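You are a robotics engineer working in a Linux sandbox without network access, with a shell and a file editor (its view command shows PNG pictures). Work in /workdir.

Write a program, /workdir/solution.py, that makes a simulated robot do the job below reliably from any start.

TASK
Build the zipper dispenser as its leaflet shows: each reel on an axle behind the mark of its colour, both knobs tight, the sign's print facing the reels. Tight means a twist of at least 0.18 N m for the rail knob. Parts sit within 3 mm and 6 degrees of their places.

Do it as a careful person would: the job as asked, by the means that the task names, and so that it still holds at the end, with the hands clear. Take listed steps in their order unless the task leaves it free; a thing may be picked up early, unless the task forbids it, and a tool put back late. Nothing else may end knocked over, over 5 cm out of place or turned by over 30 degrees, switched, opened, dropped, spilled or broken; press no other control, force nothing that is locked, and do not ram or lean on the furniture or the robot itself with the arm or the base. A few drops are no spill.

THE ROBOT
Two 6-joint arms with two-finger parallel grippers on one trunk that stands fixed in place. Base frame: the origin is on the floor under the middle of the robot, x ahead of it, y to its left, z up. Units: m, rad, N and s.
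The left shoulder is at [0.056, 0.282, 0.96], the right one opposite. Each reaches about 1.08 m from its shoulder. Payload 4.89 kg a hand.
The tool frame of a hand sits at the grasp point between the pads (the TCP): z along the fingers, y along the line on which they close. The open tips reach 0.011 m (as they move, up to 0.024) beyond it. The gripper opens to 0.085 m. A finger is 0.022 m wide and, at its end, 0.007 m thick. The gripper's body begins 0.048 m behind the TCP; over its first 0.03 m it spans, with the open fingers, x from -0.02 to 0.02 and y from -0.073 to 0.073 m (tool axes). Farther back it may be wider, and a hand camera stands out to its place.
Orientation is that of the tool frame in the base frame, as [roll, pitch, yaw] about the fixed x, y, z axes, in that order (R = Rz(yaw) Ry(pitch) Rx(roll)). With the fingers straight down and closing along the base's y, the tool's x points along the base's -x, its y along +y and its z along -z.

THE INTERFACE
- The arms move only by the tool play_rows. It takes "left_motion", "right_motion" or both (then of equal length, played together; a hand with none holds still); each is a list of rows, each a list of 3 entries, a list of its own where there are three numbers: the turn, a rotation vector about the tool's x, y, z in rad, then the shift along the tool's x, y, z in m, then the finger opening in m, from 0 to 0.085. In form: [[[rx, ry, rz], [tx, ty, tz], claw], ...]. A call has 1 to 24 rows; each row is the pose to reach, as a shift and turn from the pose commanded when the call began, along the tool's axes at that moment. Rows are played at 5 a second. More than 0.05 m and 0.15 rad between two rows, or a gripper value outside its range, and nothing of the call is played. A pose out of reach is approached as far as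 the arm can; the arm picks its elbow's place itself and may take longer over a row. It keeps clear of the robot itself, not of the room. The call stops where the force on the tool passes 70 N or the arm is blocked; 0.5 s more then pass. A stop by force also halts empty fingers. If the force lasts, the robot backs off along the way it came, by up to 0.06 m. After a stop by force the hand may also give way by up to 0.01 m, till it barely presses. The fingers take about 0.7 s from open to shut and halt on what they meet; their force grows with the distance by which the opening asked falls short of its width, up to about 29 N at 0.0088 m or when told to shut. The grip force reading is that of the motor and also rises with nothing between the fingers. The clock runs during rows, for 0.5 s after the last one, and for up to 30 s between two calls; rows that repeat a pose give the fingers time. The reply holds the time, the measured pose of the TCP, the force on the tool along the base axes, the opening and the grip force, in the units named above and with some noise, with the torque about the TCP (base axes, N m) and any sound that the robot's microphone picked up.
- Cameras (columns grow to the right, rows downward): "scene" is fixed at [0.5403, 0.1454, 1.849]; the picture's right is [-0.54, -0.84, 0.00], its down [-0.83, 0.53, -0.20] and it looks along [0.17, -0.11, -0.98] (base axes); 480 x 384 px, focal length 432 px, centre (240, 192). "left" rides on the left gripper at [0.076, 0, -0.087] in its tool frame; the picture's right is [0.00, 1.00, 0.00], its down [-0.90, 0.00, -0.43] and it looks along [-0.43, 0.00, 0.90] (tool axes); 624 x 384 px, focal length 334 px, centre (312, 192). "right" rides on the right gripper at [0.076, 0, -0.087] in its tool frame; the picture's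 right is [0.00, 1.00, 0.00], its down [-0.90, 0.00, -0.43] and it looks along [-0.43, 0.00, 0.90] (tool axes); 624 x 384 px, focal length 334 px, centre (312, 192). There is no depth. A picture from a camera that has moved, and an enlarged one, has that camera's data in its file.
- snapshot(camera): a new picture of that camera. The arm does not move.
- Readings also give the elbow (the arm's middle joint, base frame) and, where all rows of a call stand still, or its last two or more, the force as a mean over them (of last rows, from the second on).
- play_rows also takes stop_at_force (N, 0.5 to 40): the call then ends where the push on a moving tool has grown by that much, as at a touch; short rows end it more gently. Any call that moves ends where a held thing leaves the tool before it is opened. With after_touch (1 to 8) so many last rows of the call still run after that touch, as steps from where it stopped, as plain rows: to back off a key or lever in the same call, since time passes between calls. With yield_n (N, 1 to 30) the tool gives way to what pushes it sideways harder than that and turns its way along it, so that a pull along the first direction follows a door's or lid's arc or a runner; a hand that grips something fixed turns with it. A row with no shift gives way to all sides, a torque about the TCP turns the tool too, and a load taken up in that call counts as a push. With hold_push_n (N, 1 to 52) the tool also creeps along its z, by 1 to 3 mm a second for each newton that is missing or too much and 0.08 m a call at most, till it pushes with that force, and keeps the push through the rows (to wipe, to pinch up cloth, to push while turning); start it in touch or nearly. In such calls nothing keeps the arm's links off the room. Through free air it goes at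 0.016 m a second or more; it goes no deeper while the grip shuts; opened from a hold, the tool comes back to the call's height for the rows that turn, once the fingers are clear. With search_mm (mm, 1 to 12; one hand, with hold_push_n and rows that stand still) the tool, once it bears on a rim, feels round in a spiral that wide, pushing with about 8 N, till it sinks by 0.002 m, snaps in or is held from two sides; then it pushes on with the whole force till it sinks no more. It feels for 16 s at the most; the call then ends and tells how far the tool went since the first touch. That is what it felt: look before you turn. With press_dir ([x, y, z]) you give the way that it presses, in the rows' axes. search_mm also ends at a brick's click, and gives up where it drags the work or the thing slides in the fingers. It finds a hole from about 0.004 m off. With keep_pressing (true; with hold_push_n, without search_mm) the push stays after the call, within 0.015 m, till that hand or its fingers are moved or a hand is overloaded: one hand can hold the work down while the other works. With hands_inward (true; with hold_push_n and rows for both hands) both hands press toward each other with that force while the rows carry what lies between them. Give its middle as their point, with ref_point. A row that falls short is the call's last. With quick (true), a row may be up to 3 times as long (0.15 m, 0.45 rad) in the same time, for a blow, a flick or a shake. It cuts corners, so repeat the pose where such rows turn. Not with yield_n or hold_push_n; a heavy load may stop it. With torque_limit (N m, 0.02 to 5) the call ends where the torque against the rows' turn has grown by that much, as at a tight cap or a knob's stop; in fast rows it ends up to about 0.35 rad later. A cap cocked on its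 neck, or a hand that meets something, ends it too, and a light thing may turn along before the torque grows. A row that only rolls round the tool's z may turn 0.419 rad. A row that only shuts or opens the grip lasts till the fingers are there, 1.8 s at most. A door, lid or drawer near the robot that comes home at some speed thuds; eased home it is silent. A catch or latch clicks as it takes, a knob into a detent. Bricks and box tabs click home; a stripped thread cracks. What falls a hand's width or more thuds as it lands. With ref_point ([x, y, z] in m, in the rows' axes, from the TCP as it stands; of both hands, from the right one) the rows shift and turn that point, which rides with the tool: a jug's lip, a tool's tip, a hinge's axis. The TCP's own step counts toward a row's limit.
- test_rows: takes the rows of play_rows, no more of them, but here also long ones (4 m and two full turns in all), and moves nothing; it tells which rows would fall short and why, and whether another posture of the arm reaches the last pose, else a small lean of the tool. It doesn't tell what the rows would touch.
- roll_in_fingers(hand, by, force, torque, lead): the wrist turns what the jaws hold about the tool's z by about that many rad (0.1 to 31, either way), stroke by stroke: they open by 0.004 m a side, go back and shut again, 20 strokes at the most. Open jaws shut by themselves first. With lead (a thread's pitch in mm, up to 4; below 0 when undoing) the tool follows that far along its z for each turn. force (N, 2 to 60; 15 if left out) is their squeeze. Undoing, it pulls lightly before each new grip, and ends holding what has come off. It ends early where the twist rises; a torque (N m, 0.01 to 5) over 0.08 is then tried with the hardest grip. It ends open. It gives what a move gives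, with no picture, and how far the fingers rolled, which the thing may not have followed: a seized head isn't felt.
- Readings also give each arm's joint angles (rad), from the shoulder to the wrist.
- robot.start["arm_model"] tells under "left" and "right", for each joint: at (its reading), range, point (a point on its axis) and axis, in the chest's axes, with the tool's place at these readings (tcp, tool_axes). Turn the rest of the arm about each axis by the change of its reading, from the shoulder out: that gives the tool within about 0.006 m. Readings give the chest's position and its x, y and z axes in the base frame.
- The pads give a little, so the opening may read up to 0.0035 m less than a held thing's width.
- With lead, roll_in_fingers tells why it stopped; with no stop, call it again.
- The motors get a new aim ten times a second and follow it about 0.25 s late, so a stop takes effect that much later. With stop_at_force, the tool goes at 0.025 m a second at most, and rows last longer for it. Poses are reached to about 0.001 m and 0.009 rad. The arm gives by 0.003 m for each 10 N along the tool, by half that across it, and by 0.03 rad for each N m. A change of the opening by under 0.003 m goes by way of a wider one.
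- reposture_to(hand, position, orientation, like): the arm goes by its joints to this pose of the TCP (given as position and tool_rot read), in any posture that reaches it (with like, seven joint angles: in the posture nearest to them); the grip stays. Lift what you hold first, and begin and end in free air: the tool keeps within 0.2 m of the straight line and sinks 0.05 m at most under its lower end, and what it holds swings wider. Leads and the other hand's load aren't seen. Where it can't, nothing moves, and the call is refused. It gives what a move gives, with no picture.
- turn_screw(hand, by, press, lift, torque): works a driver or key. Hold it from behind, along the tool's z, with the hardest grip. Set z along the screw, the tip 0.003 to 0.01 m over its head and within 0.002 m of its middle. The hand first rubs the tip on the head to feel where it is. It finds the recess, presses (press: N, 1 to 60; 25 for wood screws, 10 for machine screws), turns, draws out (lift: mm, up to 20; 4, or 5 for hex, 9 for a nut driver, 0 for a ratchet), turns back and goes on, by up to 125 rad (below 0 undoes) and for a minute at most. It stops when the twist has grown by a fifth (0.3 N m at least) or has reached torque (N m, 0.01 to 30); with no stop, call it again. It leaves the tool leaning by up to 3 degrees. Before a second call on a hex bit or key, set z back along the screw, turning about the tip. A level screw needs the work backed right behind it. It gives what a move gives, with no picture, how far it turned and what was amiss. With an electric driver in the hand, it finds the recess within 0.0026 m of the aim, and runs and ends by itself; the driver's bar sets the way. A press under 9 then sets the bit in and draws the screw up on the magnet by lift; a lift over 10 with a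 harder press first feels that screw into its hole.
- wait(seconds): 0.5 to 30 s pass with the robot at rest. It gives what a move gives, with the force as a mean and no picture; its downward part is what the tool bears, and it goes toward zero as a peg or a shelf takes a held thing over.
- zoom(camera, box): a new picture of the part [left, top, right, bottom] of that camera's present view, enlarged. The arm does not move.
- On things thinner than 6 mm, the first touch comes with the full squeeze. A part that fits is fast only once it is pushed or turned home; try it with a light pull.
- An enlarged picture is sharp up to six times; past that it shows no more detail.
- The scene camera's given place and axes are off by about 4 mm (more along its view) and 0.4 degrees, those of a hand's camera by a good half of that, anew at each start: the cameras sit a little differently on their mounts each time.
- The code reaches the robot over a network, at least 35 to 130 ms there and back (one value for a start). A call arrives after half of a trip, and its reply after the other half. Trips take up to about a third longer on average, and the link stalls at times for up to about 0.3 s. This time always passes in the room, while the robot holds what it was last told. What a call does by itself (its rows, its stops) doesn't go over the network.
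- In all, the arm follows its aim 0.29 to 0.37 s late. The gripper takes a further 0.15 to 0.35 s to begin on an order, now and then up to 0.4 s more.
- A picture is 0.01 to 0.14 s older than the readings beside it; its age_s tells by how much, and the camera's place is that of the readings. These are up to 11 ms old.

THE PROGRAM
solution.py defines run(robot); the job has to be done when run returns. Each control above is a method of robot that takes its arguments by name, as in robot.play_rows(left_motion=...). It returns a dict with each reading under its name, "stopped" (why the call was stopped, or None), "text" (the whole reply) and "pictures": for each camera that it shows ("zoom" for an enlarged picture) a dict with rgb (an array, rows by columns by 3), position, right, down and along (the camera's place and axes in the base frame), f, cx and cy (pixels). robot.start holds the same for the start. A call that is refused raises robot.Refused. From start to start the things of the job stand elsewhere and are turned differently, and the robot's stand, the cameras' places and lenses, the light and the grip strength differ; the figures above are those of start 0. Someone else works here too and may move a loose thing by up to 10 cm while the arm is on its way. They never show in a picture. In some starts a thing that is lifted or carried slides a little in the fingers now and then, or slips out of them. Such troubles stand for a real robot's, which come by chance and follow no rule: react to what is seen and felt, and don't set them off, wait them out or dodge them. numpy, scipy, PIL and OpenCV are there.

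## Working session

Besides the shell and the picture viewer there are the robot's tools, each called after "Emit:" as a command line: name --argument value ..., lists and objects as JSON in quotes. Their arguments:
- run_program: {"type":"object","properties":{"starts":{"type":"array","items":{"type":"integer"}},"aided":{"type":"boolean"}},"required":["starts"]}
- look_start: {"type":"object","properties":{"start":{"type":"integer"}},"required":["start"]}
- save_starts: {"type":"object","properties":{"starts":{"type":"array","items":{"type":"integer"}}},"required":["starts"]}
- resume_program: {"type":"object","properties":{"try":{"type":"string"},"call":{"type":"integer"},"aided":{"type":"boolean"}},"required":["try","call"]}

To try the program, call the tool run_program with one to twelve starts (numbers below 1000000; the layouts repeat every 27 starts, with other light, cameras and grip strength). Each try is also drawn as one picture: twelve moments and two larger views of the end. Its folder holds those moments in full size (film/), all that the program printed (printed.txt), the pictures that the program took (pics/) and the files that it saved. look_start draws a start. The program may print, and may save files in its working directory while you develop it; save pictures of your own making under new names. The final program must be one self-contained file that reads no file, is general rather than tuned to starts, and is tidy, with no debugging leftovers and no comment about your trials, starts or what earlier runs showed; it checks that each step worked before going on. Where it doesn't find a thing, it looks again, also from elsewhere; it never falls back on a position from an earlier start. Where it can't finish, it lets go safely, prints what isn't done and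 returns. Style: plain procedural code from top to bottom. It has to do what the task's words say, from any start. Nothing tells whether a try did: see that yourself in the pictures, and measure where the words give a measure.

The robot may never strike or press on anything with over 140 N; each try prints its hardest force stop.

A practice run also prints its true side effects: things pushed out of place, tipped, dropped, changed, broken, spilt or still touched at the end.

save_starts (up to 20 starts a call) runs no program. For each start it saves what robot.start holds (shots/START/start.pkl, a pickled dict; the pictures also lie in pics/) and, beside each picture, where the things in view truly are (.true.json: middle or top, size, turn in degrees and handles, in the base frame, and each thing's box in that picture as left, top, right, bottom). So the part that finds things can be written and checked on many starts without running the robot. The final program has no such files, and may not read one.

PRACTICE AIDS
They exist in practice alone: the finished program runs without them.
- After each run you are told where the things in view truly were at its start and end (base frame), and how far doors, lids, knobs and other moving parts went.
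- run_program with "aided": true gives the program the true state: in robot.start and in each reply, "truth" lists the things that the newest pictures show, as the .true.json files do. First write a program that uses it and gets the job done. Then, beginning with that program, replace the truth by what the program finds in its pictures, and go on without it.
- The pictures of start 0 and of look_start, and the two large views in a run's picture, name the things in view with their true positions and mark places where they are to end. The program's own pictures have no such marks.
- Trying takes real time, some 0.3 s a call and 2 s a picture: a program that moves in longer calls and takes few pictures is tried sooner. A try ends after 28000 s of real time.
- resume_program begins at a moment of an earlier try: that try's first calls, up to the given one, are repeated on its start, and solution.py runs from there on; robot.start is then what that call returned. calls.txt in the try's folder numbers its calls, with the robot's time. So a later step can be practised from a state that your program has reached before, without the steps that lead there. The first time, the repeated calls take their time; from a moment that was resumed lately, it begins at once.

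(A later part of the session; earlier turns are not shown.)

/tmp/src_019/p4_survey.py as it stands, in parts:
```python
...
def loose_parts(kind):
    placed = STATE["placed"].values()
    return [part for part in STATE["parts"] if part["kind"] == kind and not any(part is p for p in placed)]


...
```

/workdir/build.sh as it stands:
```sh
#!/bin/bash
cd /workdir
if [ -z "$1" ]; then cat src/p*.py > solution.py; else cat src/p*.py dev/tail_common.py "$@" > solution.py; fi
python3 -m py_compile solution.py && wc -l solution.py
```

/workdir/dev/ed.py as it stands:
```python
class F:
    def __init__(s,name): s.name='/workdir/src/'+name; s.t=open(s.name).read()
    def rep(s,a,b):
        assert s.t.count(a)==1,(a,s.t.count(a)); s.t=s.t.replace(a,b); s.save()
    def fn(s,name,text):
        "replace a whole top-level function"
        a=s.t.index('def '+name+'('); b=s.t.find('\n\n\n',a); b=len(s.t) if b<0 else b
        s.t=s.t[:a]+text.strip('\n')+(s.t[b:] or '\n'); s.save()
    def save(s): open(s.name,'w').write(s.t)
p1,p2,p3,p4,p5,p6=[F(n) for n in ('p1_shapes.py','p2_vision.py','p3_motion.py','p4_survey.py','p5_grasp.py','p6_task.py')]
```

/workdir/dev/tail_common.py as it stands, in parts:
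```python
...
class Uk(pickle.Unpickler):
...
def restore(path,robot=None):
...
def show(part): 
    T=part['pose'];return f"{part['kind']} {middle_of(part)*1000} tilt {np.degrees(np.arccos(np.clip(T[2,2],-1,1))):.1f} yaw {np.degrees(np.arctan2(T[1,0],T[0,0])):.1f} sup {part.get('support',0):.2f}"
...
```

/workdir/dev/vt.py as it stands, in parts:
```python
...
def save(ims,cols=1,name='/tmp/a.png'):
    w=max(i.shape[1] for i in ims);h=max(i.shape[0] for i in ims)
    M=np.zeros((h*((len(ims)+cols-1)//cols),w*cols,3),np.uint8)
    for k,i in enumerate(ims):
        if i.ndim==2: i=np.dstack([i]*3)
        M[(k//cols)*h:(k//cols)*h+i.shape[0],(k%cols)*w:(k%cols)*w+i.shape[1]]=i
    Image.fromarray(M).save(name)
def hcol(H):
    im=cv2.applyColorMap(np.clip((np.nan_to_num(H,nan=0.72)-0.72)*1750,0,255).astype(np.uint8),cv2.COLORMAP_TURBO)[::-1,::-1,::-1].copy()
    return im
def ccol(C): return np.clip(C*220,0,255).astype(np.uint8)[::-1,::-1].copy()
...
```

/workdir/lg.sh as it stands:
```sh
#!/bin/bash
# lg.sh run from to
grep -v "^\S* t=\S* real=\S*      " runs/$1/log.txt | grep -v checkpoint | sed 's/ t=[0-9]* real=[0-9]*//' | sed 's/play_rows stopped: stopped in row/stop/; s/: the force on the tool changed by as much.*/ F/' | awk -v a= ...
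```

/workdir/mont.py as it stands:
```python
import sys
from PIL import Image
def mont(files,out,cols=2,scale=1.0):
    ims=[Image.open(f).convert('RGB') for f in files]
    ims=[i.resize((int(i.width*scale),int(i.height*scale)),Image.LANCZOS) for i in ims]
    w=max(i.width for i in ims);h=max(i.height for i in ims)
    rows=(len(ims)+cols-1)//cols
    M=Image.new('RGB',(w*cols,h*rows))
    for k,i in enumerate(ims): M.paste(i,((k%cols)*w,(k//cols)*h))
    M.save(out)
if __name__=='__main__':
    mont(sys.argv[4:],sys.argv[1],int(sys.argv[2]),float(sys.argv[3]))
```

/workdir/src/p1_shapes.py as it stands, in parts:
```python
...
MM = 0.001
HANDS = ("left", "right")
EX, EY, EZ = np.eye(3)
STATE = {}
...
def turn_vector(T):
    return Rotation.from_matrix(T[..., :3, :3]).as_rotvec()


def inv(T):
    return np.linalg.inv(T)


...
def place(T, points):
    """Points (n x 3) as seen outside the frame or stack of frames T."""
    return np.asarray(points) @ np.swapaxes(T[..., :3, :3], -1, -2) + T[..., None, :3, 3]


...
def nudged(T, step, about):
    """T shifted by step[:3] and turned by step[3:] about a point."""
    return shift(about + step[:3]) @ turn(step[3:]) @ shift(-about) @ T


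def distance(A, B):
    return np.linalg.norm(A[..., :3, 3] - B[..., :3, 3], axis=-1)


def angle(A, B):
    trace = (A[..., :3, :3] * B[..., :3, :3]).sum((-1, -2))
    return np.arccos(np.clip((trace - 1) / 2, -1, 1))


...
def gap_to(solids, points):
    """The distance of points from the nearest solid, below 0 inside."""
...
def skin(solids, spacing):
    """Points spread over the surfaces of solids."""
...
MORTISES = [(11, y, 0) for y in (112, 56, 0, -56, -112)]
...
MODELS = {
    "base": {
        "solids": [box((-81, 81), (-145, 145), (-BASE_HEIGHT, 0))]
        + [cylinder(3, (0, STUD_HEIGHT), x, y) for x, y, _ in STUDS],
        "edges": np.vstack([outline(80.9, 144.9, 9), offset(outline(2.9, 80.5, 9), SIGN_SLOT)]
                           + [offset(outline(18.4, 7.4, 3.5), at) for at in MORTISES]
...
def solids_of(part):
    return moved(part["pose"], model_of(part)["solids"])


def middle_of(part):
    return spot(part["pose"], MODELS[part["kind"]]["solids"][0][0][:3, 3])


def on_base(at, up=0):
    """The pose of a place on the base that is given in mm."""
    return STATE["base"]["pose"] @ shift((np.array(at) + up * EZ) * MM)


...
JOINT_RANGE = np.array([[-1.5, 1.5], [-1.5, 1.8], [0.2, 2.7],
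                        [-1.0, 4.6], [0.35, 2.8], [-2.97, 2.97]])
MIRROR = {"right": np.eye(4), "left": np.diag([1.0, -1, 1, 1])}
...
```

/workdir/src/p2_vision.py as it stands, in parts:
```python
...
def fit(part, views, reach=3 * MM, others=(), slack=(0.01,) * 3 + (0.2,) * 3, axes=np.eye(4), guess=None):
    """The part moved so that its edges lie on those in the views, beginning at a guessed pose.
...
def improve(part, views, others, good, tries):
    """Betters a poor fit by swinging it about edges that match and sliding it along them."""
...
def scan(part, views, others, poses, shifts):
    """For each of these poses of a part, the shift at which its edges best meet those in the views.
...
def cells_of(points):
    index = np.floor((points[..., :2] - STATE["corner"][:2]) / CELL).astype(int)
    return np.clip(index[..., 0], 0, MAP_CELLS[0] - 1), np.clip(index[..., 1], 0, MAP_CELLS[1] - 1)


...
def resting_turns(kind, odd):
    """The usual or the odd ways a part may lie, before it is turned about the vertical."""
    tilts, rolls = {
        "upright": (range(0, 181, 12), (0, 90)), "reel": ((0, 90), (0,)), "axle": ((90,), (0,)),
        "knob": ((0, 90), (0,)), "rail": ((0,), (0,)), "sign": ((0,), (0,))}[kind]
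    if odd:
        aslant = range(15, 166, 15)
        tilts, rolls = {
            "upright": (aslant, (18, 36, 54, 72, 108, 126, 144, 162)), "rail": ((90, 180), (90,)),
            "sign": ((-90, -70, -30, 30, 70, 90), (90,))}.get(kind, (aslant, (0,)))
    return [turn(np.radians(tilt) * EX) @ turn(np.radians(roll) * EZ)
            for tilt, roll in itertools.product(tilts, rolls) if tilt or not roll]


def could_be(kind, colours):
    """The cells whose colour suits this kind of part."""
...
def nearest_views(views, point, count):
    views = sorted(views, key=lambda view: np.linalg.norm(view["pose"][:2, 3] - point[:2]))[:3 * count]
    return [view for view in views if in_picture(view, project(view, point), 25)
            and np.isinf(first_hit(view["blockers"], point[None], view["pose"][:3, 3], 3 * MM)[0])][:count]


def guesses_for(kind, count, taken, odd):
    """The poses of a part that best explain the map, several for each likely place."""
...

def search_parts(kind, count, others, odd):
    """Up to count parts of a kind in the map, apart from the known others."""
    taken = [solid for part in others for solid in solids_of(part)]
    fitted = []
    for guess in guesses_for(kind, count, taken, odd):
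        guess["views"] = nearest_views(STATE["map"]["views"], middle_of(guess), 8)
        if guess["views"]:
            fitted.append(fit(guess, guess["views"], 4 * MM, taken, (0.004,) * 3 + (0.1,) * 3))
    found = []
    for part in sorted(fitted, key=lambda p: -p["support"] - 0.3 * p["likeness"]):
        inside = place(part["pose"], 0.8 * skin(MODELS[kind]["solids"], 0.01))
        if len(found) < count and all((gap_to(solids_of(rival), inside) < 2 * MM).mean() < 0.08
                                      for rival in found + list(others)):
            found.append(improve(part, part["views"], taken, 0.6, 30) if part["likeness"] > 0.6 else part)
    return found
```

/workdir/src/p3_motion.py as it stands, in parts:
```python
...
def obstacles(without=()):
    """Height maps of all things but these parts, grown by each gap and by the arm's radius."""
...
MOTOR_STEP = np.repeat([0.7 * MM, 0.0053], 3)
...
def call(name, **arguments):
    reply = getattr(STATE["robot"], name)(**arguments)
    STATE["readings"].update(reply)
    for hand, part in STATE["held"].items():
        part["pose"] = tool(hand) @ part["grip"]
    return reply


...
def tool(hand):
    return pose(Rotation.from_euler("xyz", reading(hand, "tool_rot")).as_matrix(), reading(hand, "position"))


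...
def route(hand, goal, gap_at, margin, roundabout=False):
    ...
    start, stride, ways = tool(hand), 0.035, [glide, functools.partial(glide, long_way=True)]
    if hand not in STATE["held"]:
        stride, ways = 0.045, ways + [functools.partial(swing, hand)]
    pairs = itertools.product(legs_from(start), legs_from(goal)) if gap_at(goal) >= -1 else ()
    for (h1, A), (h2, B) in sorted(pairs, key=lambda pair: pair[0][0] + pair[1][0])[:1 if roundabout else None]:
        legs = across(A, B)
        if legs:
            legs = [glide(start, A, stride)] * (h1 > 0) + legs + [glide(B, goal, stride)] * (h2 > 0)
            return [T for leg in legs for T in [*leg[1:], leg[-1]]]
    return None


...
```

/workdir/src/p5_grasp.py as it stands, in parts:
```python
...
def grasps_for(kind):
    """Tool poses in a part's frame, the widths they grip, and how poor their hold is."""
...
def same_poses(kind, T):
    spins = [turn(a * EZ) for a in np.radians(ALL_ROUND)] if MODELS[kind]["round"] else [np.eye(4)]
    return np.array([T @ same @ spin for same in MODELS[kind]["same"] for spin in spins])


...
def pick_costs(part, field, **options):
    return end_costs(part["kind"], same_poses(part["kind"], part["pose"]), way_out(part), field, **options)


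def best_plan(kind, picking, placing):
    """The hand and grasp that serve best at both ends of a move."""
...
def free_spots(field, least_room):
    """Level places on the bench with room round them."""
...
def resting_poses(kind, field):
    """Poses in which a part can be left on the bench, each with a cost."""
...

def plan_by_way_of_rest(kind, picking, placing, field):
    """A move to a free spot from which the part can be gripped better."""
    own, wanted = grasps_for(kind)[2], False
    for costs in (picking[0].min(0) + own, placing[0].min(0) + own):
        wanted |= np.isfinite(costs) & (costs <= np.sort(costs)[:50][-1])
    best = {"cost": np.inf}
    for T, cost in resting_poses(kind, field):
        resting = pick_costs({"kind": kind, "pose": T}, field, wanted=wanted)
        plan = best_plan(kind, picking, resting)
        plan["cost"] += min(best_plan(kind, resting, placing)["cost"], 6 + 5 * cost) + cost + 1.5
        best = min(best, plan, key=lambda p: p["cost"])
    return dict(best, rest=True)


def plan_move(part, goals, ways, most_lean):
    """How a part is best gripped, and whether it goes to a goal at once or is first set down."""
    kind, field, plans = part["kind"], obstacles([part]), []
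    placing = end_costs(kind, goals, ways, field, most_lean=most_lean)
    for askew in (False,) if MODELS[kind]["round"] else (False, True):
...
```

```bash
cd /workdir; ./lg.sh 020_start10 290 730 200 | grep -v "refit\|push left" | tail -42; ls runs/020_start10 | grep "^ck\|^map" | tr '\n' ' '
```

```text
[343]   let go left
[347] inspect True upright [676.6 544.6 751. ] tilt 89.9 yaw -150.3 sup 0.80 cpu 0.8
[347]   plan_move cost 10.19 cpu 9
[347] plan left cost 10.19 w 50 rest z pick [-16.6  30.1 -93.9] z place [ 17.1  29.6 -94. ] tcp in part [-0.  20.2 38.7] to [659.5 526.4 752.8] skew 0
[354]  picked, width 50.3 force [ 0.9 -0.7  0.7]
[356]  fingers check_grip upright  n 133 sup 0.62 w 50.3 moved [-0.4  1.1  0.8] [ 0.  -0.5 -0.2] off square 0.7 cpu 0
[358]  fingers check_grip upright SLIPPED n 132 sup 0.71 w 50.3 moved [-0.1  2.2  0.5] [ 0.1 -0.3 -0.2] off square 0.6 cpu 1
[361]     stop 14 (left hand) F
[363]   let go left
[368] inspect True upright [669.5 545.6 750.8] tilt 89.9 yaw 150.9 sup 0.82 cpu 0.9
[368]   plan_move cost 10.02 cpu 10
[368] plan left cost 10.02 w 50 rest z pick [  8.6  15.4 -98.4] z place [  8.7  15.  -98.5] tcp in part [-0.  21.1 12.3] to [659.5 526.4 752.8] skew 0
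[369]   wander left 3 margin 10 cpu 0.1
[375]  picked, width 50.1 force [ 0.2  0.2 -1.2]
[377]  fingers check_grip upright  n 135 sup 0.74 w 50.1 moved [-0.5  0.6 -0.1] [-0.  -0.1  0.1] off square 0.1 cpu 0
[379]  fingers check_grip upright  n 135 sup 0.75 w 50.1 moved [-0.5  0.5 -0.2] [-0.  -0.3  0.1] off square 0.2 cpu 0
[382]     stop 15 (left hand) F
[384]   let go left
[386]   wander left 3 margin 10 cpu 0.0
[390] inspect True upright [669.6 546.6 751.1] tilt 89.8 yaw 149.8 sup 0.81 cpu 1.6
[398] inspect False upright [ 808.  -229.8  754.4] tilt 89.2 yaw -90.0 sup 0.31 cpu 5.6
[405] inspect False upright [ 720.6 -176.9  756.4] tilt 93.1 yaw -7.8 sup 0.28 cpu 5.6
[405] TROUBLE no such part is to be seen where it can be gripped
[405] ===== clear_hands ()
[407] ===== clear_hands ()
[541] survey 65 cpu 101
[541] ===== fit_upright ((11, -112, 0),)
[547] inspect False upright [ 715.2 -181.9  758.9] tilt 89.1 yaw -0.5 sup 0.42 cpu 5.6
[553] inspect False upright [ 798.2 -248.4  751.4] tilt 90.6 yaw -0.0 sup 0.40 cpu 5.9
[559] inspect False upright [ 807.9 -165.   754.4] tilt 88.9 yaw -90.0 sup 0.34 cpu 5.5
[559] TROUBLE no such part is to be seen where it can be gripped
[559] ===== clear_hands ()
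[560] ===== clear_hands ()
[702] survey 66 cpu 101
[702] ===== fit_upright ((11, -112, 0),)
[708] inspect False upright [ 719.7 -175.5  755.3] tilt 88.4 yaw -0.4 sup 0.38 cpu 5.0
[714] inspect False upright [ 795.8 -164.8  754.8] tilt 88.1 yaw 89.8 sup 0.38 cpu 4.7
[720] inspect False upright [ 795.8 -164.7  754.8] tilt 88.5 yaw 89.9 sup 0.39 cpu 4.9
[720] TROUBLE no such part is to be seen where it can be gripped
[720] ===== clear_hands ()
[722] ===== clear_hands ()
[722] END 4
ck_161_upright.pkl ck_188_upright.pkl ck_221_upright.pkl ck_253_upright.pkl ck_285_upright.pkl ck_297_clear_hands.pkl ck_29_clear_hands.pkl ck_302_upright.pkl ck_405_clear_hands.pkl ck_407_clear_hands.pkl ck_541_upright.pkl ck_559_clear_hands.pkl ck_560_clear_hands.pkl ck_702_upright.pkl ck_720_clear_hands.pkl ck_722_clear_hands.pkl map161.png map541.png map702.png 
```

```bash
cd /workdir; ./lg.sh 020_start10 285 346 200 | grep -v "push left"; python3 mont.py /tmp/a.png 1 1 runs/020_start10/map161.png runs/020_start10/map541.png runs/020_start10/o0290*.jpg runs/020_start10/o0347*
```

```text
[285]  refit follow base sup 0.71 moved [-0.1 -0.3  0. ] [-0.  0. -0.]
[285]  refit is_seated upright sup 0.74 moved [0.5 0.3 0.4] [ 0.1  0.7 -0.2] l 0.79 [ 0.2 -0.  -0.7] r 0.77 [0.2 0.6 0.4]
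[285] ===== fit_upright ((11, -112, 0),)
[290] inspect True upright [960.7  59.4 755.6] tilt 78.7 yaw 83.4 sup 0.84 cpu 0.8
[290]   plan_move cost 11.88 cpu 8
[290] plan left cost 11.88 w 50 rest z pick [ 51.5  -6.3 -85.5] z place [ 17.1  29.6 -94. ] tcp in part [-0.  20.2 48.7] to [659.5 526.4 752.8] skew 0
[294]  refit take_hold upright sup 0.81 moved [0.  0.5 0.5] [-0.1 -0.5  0.2]
[296]     stop 11 (left hand) F
[297] TROUBLE the fingers met something at the upright
[297] ===== clear_hands ()
[302] inspect True upright [960.9  59.9 755.5] tilt 78.3 yaw 83.7 sup 0.86 cpu 0.6
[302] ===== fit_upright ((11, -112, 0),)
[306] inspect True upright [960.7  59.8 755.7] tilt 78.5 yaw 83.7 sup 0.84 cpu 0.6
[306]   plan_move cost 12.86 cpu 8
[306] plan left cost 12.86 w 50 rest z pick [ 51.7  19.3 -83.4] z place [-17.1  29.6 -94. ] tcp in part [  0.  -20.2   8.7] to [688.5 526.4 752.8] skew 16
[311]  refit take_hold upright sup 0.86 moved [ 0.3 -0.3 -0.4] [-0.1  0.2 -0.1]
[314]  picked, width 51.7 force [0.2 0.7 1.7]
[316]  fingers check_grip upright SLIPPED n 103 sup 0.54 w 51.7 moved [ 3.9 -0.9  2.9] [-1.6 -0.4  2. ] off square 2.7 cpu 1
[316]  fingers check_grip upright SLIPPED n 103 sup 0.54 w 51.7 moved [ 3.9 -0.9  2.9] [-1.6 -0.4  2. ] off square 2.7 cpu 1
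[319]  fingers check_grip upright SLIPPED n 100 sup 0.70 w 50.8 moved [0.5 0.4 2.7] [ 0.1  1.2 -0.6] off square 2.1 cpu 0
[322]     stop 11 (left hand) F
[324]   let go left
[328] inspect True upright [677.4 546.5 751.4] tilt 89.9 yaw 30.7 sup 0.74 cpu 0.8
[328]   plan_move cost 10.18 cpu 9
[328] plan left cost 10.18 w 50 rest z pick [-17.6  29.6 -93.9] z place [-17.1  29.6 -94. ] tcp in part [ 0.  20.2  8.7] to [688.5 526.4 752.8] skew 0
[331]  refit take_hold upright sup 0.87 moved [-0.   0.   0.2] [-0.2 -0.  -0.1]
[334]  picked, width 50.1 force [ 1.1 -0.5  0.6]
[336]  fingers check_grip upright  n 98 sup 0.68 w 50.1 moved [ 0.1 -0.5  0.5] [-0.1  0.1  0.1] off square 0.4 cpu 0
[338]  fingers check_grip upright  n 98 sup 0.71 w 50.1 moved [-0.3 -0.3  0.7] [-0.1  0.2  0.1] off square 0.4 cpu 0
[341]     stop 14 (left hand) F
[343]   let go left
```

View /tmp/a.png

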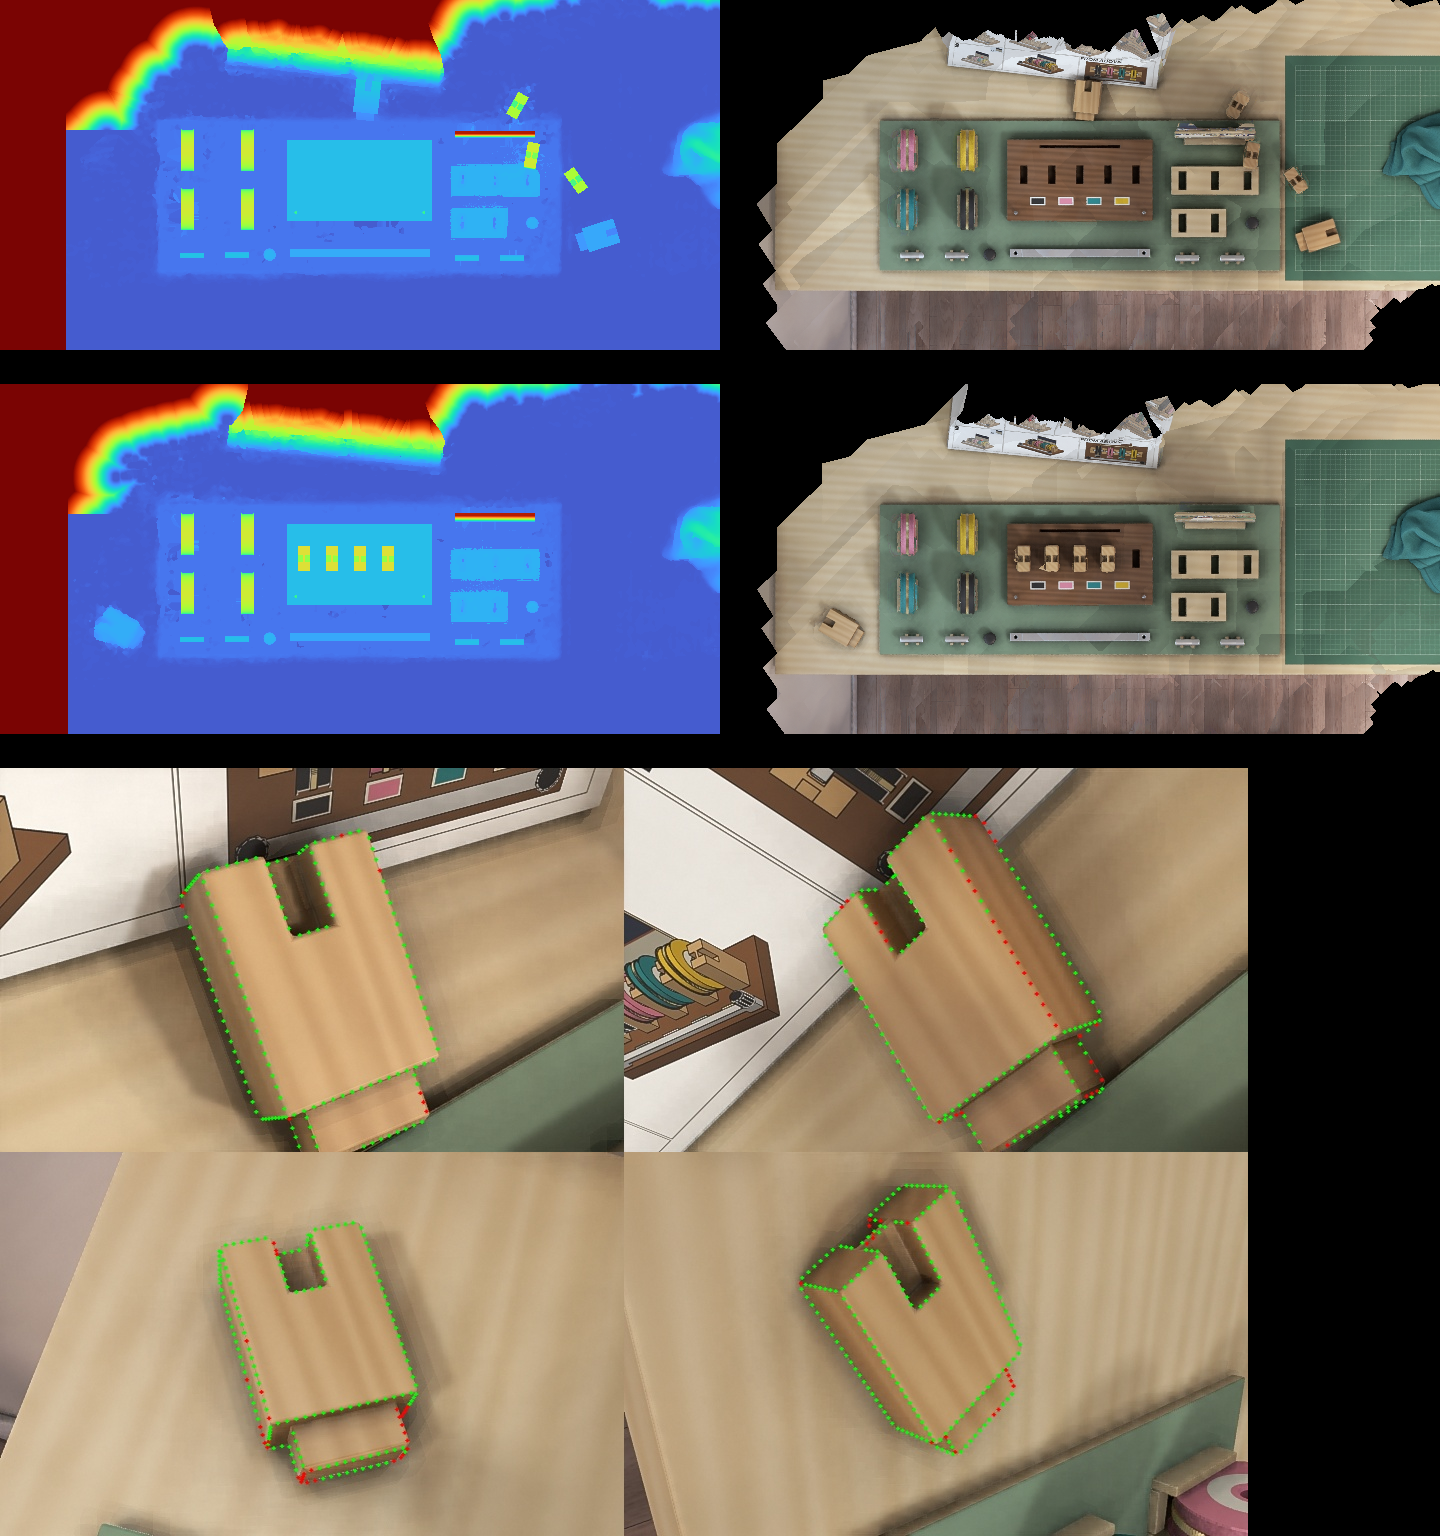

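```bash
cd /workdir; grep -A28 "^\[541.*survey" runs/020_start10/log.txt | grep "upright" | cut -c1-150; cat > /tmp/t1.py <<'E'
exec(open('/workdir/dev/vt.py').read())
restore('/workdir/runs/020_start10/ck_541_upright.pkl')
taken=[s for p in STATE['parts'] if p['kind'] in('base','sign','reel','rail') for s in solids_of(p)]
for odd in (False,True):
  gs=guesses_for('upright',3,taken,odd)
  for g in gs:
    if middle_of(g)[1]>0.4:
        v=nearest_views(STATE["map"]["views"], middle_of(g), 8)
        print(odd,show(g),round(g['likeness'],2),len(v), show(fit(g,v,4*MM,taken,(0.004,) * 3 + (0.1,) * 3)) if v else '')
  print([round(g['likeness'],2) for g in gs])
H=STATE['map']['heights'];i,j=cells_of(np.array([0.67,0.547,0]))
w=np.s_[i-40:i+40,j-40:j+40]
up=lambda a:cv2.resize(a,None,fx=5,fy=5,interpolation=cv2.INTER_NEAREST)
save([up(hcol(0.72+(H[w]-0.72)*2)),up(ccol(STATE['map']['colours'][w])),up(STATE['map']['known'][w][::-1,::-1].astype(np.uint8)*255),up(could_be('upright',STATE['map']['colours'])[w][::-1,::-1].astype(np.uint8)*255)],4)
print(np.round([v['pose'][:3,3] for v in STATE['map']['views']][-12:],2).T*100)
E
python3 /tmp/t1.py
```

```text
[541 t=1018 real=1593]      ? upright [ 715.2 -181.9  758.9] tilt 89.1 yaw -0.5 sup 0.42 lik 0.34
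[541 t=1018 real=1593]      ? upright [ 798.2 -248.4  751.4] tilt 90.6 yaw -0.0 sup 0.40 lik 0.33
[541 t=1018 real=1593] ===== fit_upright ((11, -112, 0),)
[541 t=1018 real=1593] checkpoint upright
[547 t=1063 real=1636] inspect False upright [ 715.2 -181.9  758.9] tilt 89.1 yaw -0.5 sup 0.42 cpu 5.6
[553 t=1079 real=1661] inspect False upright [ 798.2 -248.4  751.4] tilt 90.6 yaw -0.0 sup 0.40 cpu 5.9
[559 t=1096 real=1685] inspect False upright [ 807.9 -165.   754.4] tilt 88.9 yaw -90.0 sup 0.34 cpu 5.5
False upright [671.8 541.7 752.5] tilt 96.0 yaw -40.0 sup 0.00 0.52 8 upright [671.8 542.4 753.9] tilt 97.2 yaw -44.6 sup 0.23
False upright [671.8 573.7 750.7] tilt 84.0 yaw 50.0 sup 0.00 0.52 6 upright [671.7 573.4 749.6] tilt 83.7 yaw 49.6 sup 0.14
False upright [679.8 549.7 753.2] tilt 96.0 yaw -50.0 sup 0.00 0.52 8 upright [679.  550.1 753. ] tilt 95.8 yaw -48.4 sup 0.23
False upright [679.8 565.7 751.5] tilt 96.0 yaw -120.0 sup 0.00 0.51 7 upright [679.3 564.3 751.1] tilt 94.2 yaw -116.8 sup 0.18
False upright [675.8 553.7 752.7] tilt 96.0 yaw -170.0 sup 0.00 0.51 8 upright [675.  555.3 752.4] tilt 90.8 yaw -172.1 sup 0.10
False upright [659.8 541.7 751.8] tilt 96.0 yaw -130.0 sup 0.00 0.51 8 upright [658.9 541.4 750.6] tilt 97.0 yaw -129.0 sup 0.15
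False upright [679.8 569.7 752.2] tilt 96.0 yaw -100.0 sup 0.00 0.5 6 upright [678.5 570.4 750.9] tilt 92.0 yaw -98.1 sup 0.13
False upright [671.8 537.7 752.3] tilt 96.0 yaw -50.0 sup 0.00 0.5 8 upright [672.6 539.6 751.7] tilt 91.4 yaw -49.7 sup 0.17
False upright [671.8 541.7 753. ] tilt 96.0 yaw 100.0 sup 0.00 0.5 8 upright [672.9 541.1 752.6] tilt 94.0 yaw 97.8 sup 0.13
[np.float64(0.55), np.float64(0.54), np.float64(0.54), np.float64(0.53), np.float64(0.53), np.float64(0.53), np.float64(0.53), np.float64(0.52), np.float64(0.52), np.float64(0.52), np.float64(0.52), np.float64(0.52), np.float64(0.52), np.float64(0.52), np.float64(0.52), np.float64(0.52), np.float64(0.52), np.float64(0.52), np.float64(0.52), np.float64(0.52), np.float64(0.52), np.float64(0.52), np.float64(0.52), np.float64(0.52), np.float64(0.52), np.float64(0.51), np.float64(0.51), np.float64(0.51), np.float64(0.51), np.float64(0.51), np.float64(0.51), np.float64(0.5), np.float64(0.5), np.float64(0.5), np.float64(0.5), np.float64(0.49)]
True upright [663.8 561.7 752.7] tilt 90.0 yaw 0.0 sup 0.00 0.39 7 upright [663.8 562.5 752.5] tilt 85.0 yaw 3.6 sup 0.17
True upright [667.8 561.7 752.3] tilt 90.0 yaw -10.0 sup 0.00 0.39 7 upright [667.5 562.5 751.4] tilt 91.1 yaw -9.3 sup 0.19
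True upright [667.8 557.7 753.1] tilt 90.0 yaw -20.0 sup 0.00 0.37 8 upright [668.2 556.1 754. ] tilt 95.5 yaw -26.3 sup 0.23
True upright [667.8 541.7 752.4] tilt 90.0 yaw -0.0 sup 0.00 0.36 8 upright [668.3 541.4 754.8] tilt 88.0 yaw -2.8 sup 0.20
True upright [663.8 557.7 752.5] tilt 90.0 yaw -30.0 sup 0.00 0.36 7 upright [665.4 554.5 754.9] tilt 94.2 yaw -26.0 sup 0.18
True upright [679.8 549.7 754.8] tilt 90.0 yaw 150.0 sup 0.00 0.36 8 upright [679.2 548.6 755. ] tilt 90.8 yaw 149.3 sup 0.34
True upright [663.8 549.7 752.5] tilt 90.0 yaw 0.0 sup 0.00 0.35 8 upright [663.3 549.3 753.3] tilt 94.4 yaw -4.6 sup 0.21
True upright [679.8 557.7 752.8] tilt 90.0 yaw -130.0 sup 0.00 0.35 7 upright [679.7 557.5 754.5] tilt 86.3 yaw -126.5 sup 0.14
[np.float64(0.39), np.float64(0.39), np.float64(0.37), np.float64(0.36), np.float64(0.36), np.float64(0.36), np.float64(0.36), np.float64(0.35), np.float64(0.35), np.float64(0.35), np.float64(0.35), np.float64(0.34), np.float64(0.34), np.float64(0.34), np.float64(0.34), np.float64(0.34), np.float64(0.34), np.float64(0.34), np.float64(0.34), np.float64(0.34), np.float64(0.34), np.float64(0.33), np.float64(0.33), np.float64(0.33), np.float64(0.33), np.float64(0.33), np.float64(0.33), np.float64(0.33), np.float64(0.33), np.float64(0.33), np.float64(0.32), np.float64(0.32), np.float64(0.32), np.float64(0.32), np.float64(0.32), np.float64(0.32)]
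[[100. 100.  92.  83.  75.  66.  58.  58.  68.  78.  88.  98.]
 [ 25.  34.  34.  35.  34.  34.  35.  43.  44.  43.  43.  43.]
 [111. 112. 111. 111. 111. 111. 111. 111. 111. 111. 111. 111.]]
```

View /tmp/a.png

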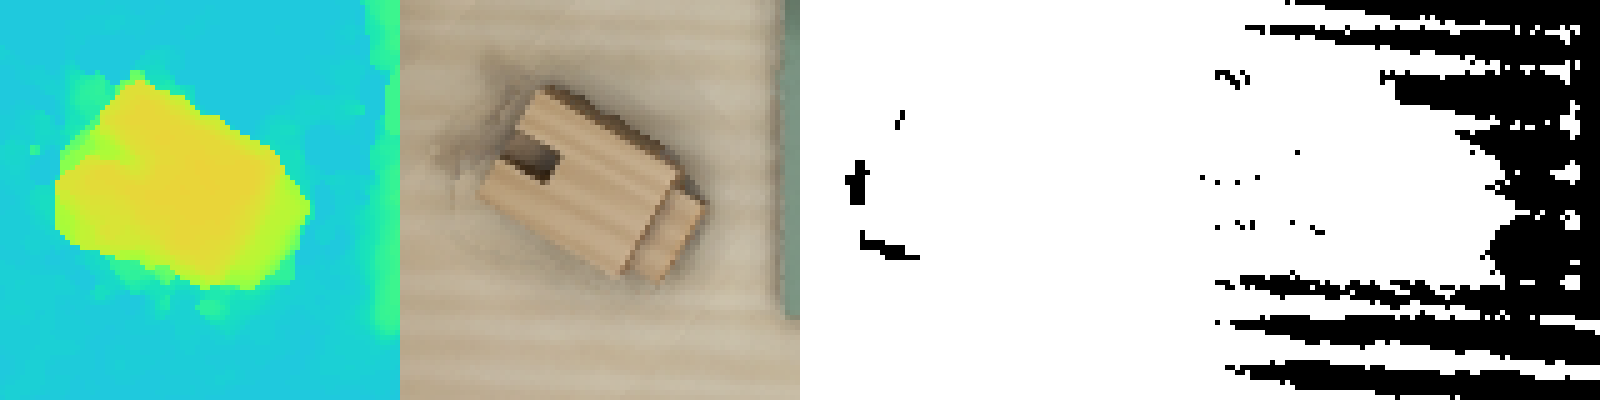

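```bash
cd /workdir; cat > /tmp/e.py <<'E'
exec(open('/workdir/dev/ed.py').read())
p1.rep("[0.35, 2.8], [-2.97","[0.35, 2.5], [-2.97")
p2.rep('''        "upright": (range(0, 181, 12), (0, 90)), "reel"''','''        "upright": (np.linspace(0, 180, 17), (0, 90)), "reel"''')
p2.fn('search_parts','''
def at_any_heading(part, views, others):
    """The best fit of a part that may be turned any way about the vertical, near its place."""
    poses = [nudged(part["pose"], np.r_[0, 0, 0, a * EZ], middle_of(part)) for a in np.radians(range(0, 360, 5))]
    shifts = np.array([(x, y, 0) for x in range(-24, 25, 2) for y in range(-24, 25, 2)]) * MM
    fits = [fit(dict(part, pose=T), views, 4 * MM, others) for T in scan(part, views[:4], others, poses, shifts)[:5]]
    return max(fits, key=lambda p: p["support"])


def search_parts(kind, count, others, odd):
    """Up to count parts of a kind in the map, apart from the known others."""
    taken = [solid for part in others for solid in solids_of(part)]
    fitted, rescanned = [], []
    for guess in guesses_for(kind, count, taken, odd):
        guess["views"] = nearest_views(STATE["map"]["views"], middle_of(guess), 8)
        if guess["views"]:
            fitted.append(fit(guess, guess["views"], 4 * MM, taken, (0.004,) * 3 + (0.1,) * 3))
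    # On a plain ground the map blurs a part's outline, and only the edges in the views tell its heading.
    for part in fitted:
        settled = rescanned + [rival for rival in fitted if rival["support"] > 0.5]
        if part["likeness"] > 0.45 and all(np.linalg.norm(middle_of(p) - middle_of(part)) > 0.04 for p in settled):
            rescanned += [part, at_any_heading(part, part["views"], taken)]
    # A part may stand in one of the holes in the base's slab.
    found, filled_up = [], [solid for part in others for solid in solids_of(part)[part["kind"] == "base":]]
    for part in sorted(fitted + rescanned[1::2], key=lambda p: -p["support"] - 0.3 * p["likeness"]):
        inside = place(part["pose"], 0.8 * skin(MODELS[kind]["solids"], 0.01))
        if len(found) < count and (gap_to(filled_up, inside) < 2 * MM).mean() < 0.08:
            found.append(improve(part, part["views"], taken, 0.6, 30) if part["likeness"] > 0.6 else part)
            filled_up += solids_of(found[-1])
    return found
''')
p3.fn('play','''
def motion(hand, poses):
    """The rows that take a hand through poses, as an argument of a call."""
    steps = inv(STATE["aim"][hand]) @ poses
    return {f"{hand}_motion": [[spin.tolist(), step.tolist(), float(STATE["claw"][hand])]
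                               for spin, step in zip(turn_vector(steps), steps[:, :3, 3])]}


def is_in_reach(hand, poses):
    """Whether the robot itself finds that it can follow a path."""
    some = np.array(poses)[np.linspace(len(poses) - 1, 0, min(len(poses), 24)).astype(int)[::-1]]
    return "fall short" not in call("test_rows", **motion(hand, some))["text"]


def play(hand, poses, **options):
    """Moves a hand through poses; tells why it stopped short, if it did."""
    for first in range(0, len(poses), 22):
        batch = np.array(poses[first:first + 22])
        reply = call("play_rows", **motion(hand, batch), **options)
        stopped = reply["stopped"] or ("out of reach" if "out of reach" in reply["text"] else None)
        STATE["aim"][hand] = batch[distance(batch, tool(hand)).argmin() if stopped else -1]
        # Rows count from the commanded pose, which lies within a motor step of the measured one.
        for either in HANDS if stopped else [hand]:
            aim, now = STATE["aim"][either], tool(either)
            off = np.r_[(aim - now)[:3, 3], turn_vector(aim @ inv(now))]
            STATE["aim"][either] = nudged(now, 0.85 * np.clip(off, -MOTOR_STEP, MOTOR_STEP), now[:3, 3])
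        if stopped:
            return stopped
    return None
''')
p3.rep('''            return [T for leg in legs for T in [*leg[1:], leg[-1]]]
''','''            poses = [T for leg in legs for T in [*leg[1:], leg[-1]]]
            return poses if is_in_reach(hand, poses) else None
''')
p5.fn('plan_by_way_of_rest','''
def plan_by_way_of_rest(kind, picking, placing, field):
    """A move to a free spot from which the part can be gripped better.

    Of the grasps that serve at either end, it weighs the two best for each turn of the fingers.
    """
    grasps, _, own = grasps_for(kind)
    alike, wanted = angle(grasps[:, None], grasps) < 0.01, False
    for costs in (picking[0].min(0) + own, placing[0].min(0) + own):
        wanted |= np.isfinite(costs) & ((alike & (costs < costs[:, None])).sum(1) < 2)
    best = {"cost": np.inf}
    for T, cost in resting_poses(kind, field):
        resting = pick_costs({"kind": kind, "pose": T}, field, wanted=wanted)
        plan = best_plan(kind, picking, resting)
        plan["cost"] += min(best_plan(kind, resting, placing)["cost"], 6 + 5 * cost) + cost + 1.5
        best = min(best, plan, key=lambda p: p["cost"])
    return dict(best, rest=True)
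''')
E
python3 /tmp/e.py && ./build.sh && python3 dev/lint.py
cat > /tmp/t1.py <<'E'
exec(open('/workdir/dev/vt.py').read())
print(len(grasps_for('upright')[0]))
restore('/workdir/runs/020_start10/ck_541_upright.pkl')
t=time.process_time()
for p in search_parts('upright',3,STATE['parts'],False): print(show(p),p['likeness'])
print(time.process_time()-t)
goals,way=same_poses("upright", on_base(MORTISES[4])), 0.022 * EZ
def pr(p):
    t=time.process_time();pl=plan_move(p,goals,way,1.15);print(show(p),'->',pl['hand'],round(pl['cost'],2),pl.get('rest'),show(dict(p,pose=pl['to'])),round(time.process_time()-t),(pl['from']@inv(pl['grip']))[:3,2]*100)
for ck in ('020_start10/ck_405_clear_hands','020_start10/ck_297_clear_hands','019_start7/ck_942_upright'):
    Uk.memo_.clear();restore(f'/workdir/runs/{ck}.pkl');STATE['tried grasps']=[]
    goals=same_poses("upright", on_base(MORTISES[4]))
    for p in loose_parts('upright'): print(np.round(free_spots(obstacles([p]),0.032),3)*1000);pr(p)
Uk.memo_.clear();restore('/workdir/runs/020_start7/ck_412_upright.pkl')
STATE['parts']=[p for p in STATE['parts'] if p['kind']!='upright']
for p in search_parts('upright',6,STATE['parts'],False): print(show(p),p['likeness'])
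E
python3 /tmp/t1.py
```

```text
2351 solution.py
never used {'_'}
long lines []
1206
upright [669.5 546.8 751.1] tilt 90.2 yaw 150.0 sup 0.81 0.5793127822875976
upright [ 721.6 -183.   751.9] tilt 90.2 yaw -180.0 sup 0.46 0.613352108001709
upright [ 806.  -248.4  752.6] tilt 90.1 yaw 180.0 sup 0.42 0.6200579126675924
21.889634262
[[ 674.  552.  741.]
 [1002. -164.  740.]
 [ 996. -352.  740.]
 [ 890. -404.  741.]]
upright [669.6 546.6 751.1] tilt 89.8 yaw 149.8 sup 0.81 -> left 10.02 True upright [670.5 545.5 752.8] tilt 90.0 yaw 150.0 sup 0.81 17 [  8.9  15.3 -98.4]
[[ 674.  552.  741.]
 [1002. -164.  740.]
 [ 996. -352.  740.]
 [ 890. -404.  741.]]
upright [960.7  59.4 755.6] tilt 78.7 yaw 83.4 sup 0.84 -> right 9.1 True upright [ 893.5 -398.3  752.6] tilt 90.0 yaw 150.0 sup 0.84 11 [ 52.5   5.9 -84.9]
[[1056. -245.  740.]
 [1064. -345.  740.]
 [ 722.  451.  740.]
 [ 722. -505.  740.]]
upright [955.9 -35.9 753.6] tilt 93.3 yaw 144.9 sup 0.82 -> right 7.47 True upright [ 718.4 -499.2  751.6] tilt 90.0 yaw -150.0 sup 0.82 11 [ 18.9  21.9 -95.7]
upright [ 861.1 -362.6  784.8] tilt 25.4 yaw 80.4 sup 0.84 0.7184154351552328
upright [ 953.4 -279.7  777.8] tilt 0.3 yaw 160.4 sup 0.81 0.7909512287232935
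upright [955.7 -35.9 753.7] tilt 93.2 yaw 145.0 sup 0.82 0.7152436415354411
upright [813.3  29.2 793.1] tilt 0.4 yaw 0.2 sup 0.74 0.8356861402822094
upright [ 806.7 -245.3  751.9] tilt 89.7 yaw 0.0 sup 0.52 0.4853998760382334
upright [ 806.3 -325.7  753.4] tilt 92.8 yaw 0.5 sup 0.46 0.6101407263014051
```

```bash
cd /workdir && wc -l src/p*.py && ls -d 0*_start* | head -30 && cat build.sh && cat dev/vt.py | head -80
```

```text
   368 src/p1_shapes.py
   592 src/p2_vision.py
   384 src/p3_motion.py
   243 src/p4_survey.py
   464 src/p5_grasp.py
   300 src/p6_task.py
  2351 total
#!/bin/bash
cd /workdir
if [ -z "$1" ]; then cat src/p*.py > solution.py; else cat src/p*.py dev/tail_common.py "$@" > solution.py; fi
python3 -m py_compile solution.py && wc -l solution.py
import sys,pickle,time,glob,os
os.environ['OMP_NUM_THREADS']='1'
for f in sorted(glob.glob('/workdir/src/p*.py')): exec(compile(open(f).read(),f,'exec'))
from PIL import Image
np.set_printoptions(precision=2,suppress=True,linewidth=200)
def save(ims,cols=1,name='/tmp/a.png'):
    w=max(i.shape[1] for i in ims);h=max(i.shape[0] for i in ims)
    M=np.zeros((h*((len(ims)+cols-1)//cols),w*cols,3),np.uint8)
    for k,i in enumerate(ims):
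        if i.ndim==2: i=np.dstack([i]*3)
        M[(k//cols)*h:(k//cols)*h+i.shape[0],(k%cols)*w:(k%cols)*w+i.shape[1]]=i
    Image.fromarray(M).save(name)
def hcol(H):
    im=cv2.applyColorMap(np.clip((np.nan_to_num(H,nan=0.72)-0.72)*1750,0,255).astype(np.uint8),cv2.COLORMAP_TURBO)[::-1,::-1,::-1].copy()
    return im
def ccol(C): return np.clip(C*220,0,255).astype(np.uint8)[::-1,::-1].copy()
def reset():
    STATE.clear();STATE.update(mount={c:np.eye(4) for c in HANDS+('scene',)},white={c:np.full(3,200.) for c in HANDS+('scene',)})
def draw(view,parts,others=(),k=1):
    im=cv2.resize(view['rgb'],None,fx=k,fy=k,interpolation=cv2.INTER_CUBIC)
    for part in parts:
        pts,miss,_,pix,found=match_edges(part,view,1.2*MM,others)
        ok=(found>0.3)&(np.abs(miss)<np.hypot(0.7*pix,0.35*MM))
        for p,o in zip((project(view,pts)+0.5)*k-0.5,ok): cv2.circle(im,tuple(int(round(x*16)) for x in p),16,(0,255,0) if o else (255,0,0),-1,cv2.LINE_AA,4)
    return im
exec(open('/workdir/dev/tail_common.py').read())
import json
def load_view(run,n,hand,width):
    zs=[int(l.split()[0]) for l in open(f'/workdir/runs/{run}/calls.txt') if l.split()[-1]=='zoom']
    fs=sorted(glob.glob(f'/workdir/runs/{run}/pics/*_zoom.json'),key=lambda f:int(os.path.basename(f).split('_')[0]));assert len(fs)==len(zs),(len(fs),len(zs))
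    f=fs[np.searchsorted(zs,n)]
    d=json.load(open(f));d['rgb']=np.array(Image.open(f[:-4]+'png').convert('RGB'))
    v=make_view(d,hand);T=v['given']@inv(CAMERA)
    v['blockers']=moved(T,finger_solids(width));v['opening']=width
    return v,T
def set_tool(hand,T,width):
    STATE['readings'].update({hand+'_position':T[:3,3],hand+'_tool_rot':Rotation.from_matrix(T[:3,:3]).as_euler('xyz'),hand+'_grip_width':width})ls: cannot access '0*_start*': No such file or directory
```

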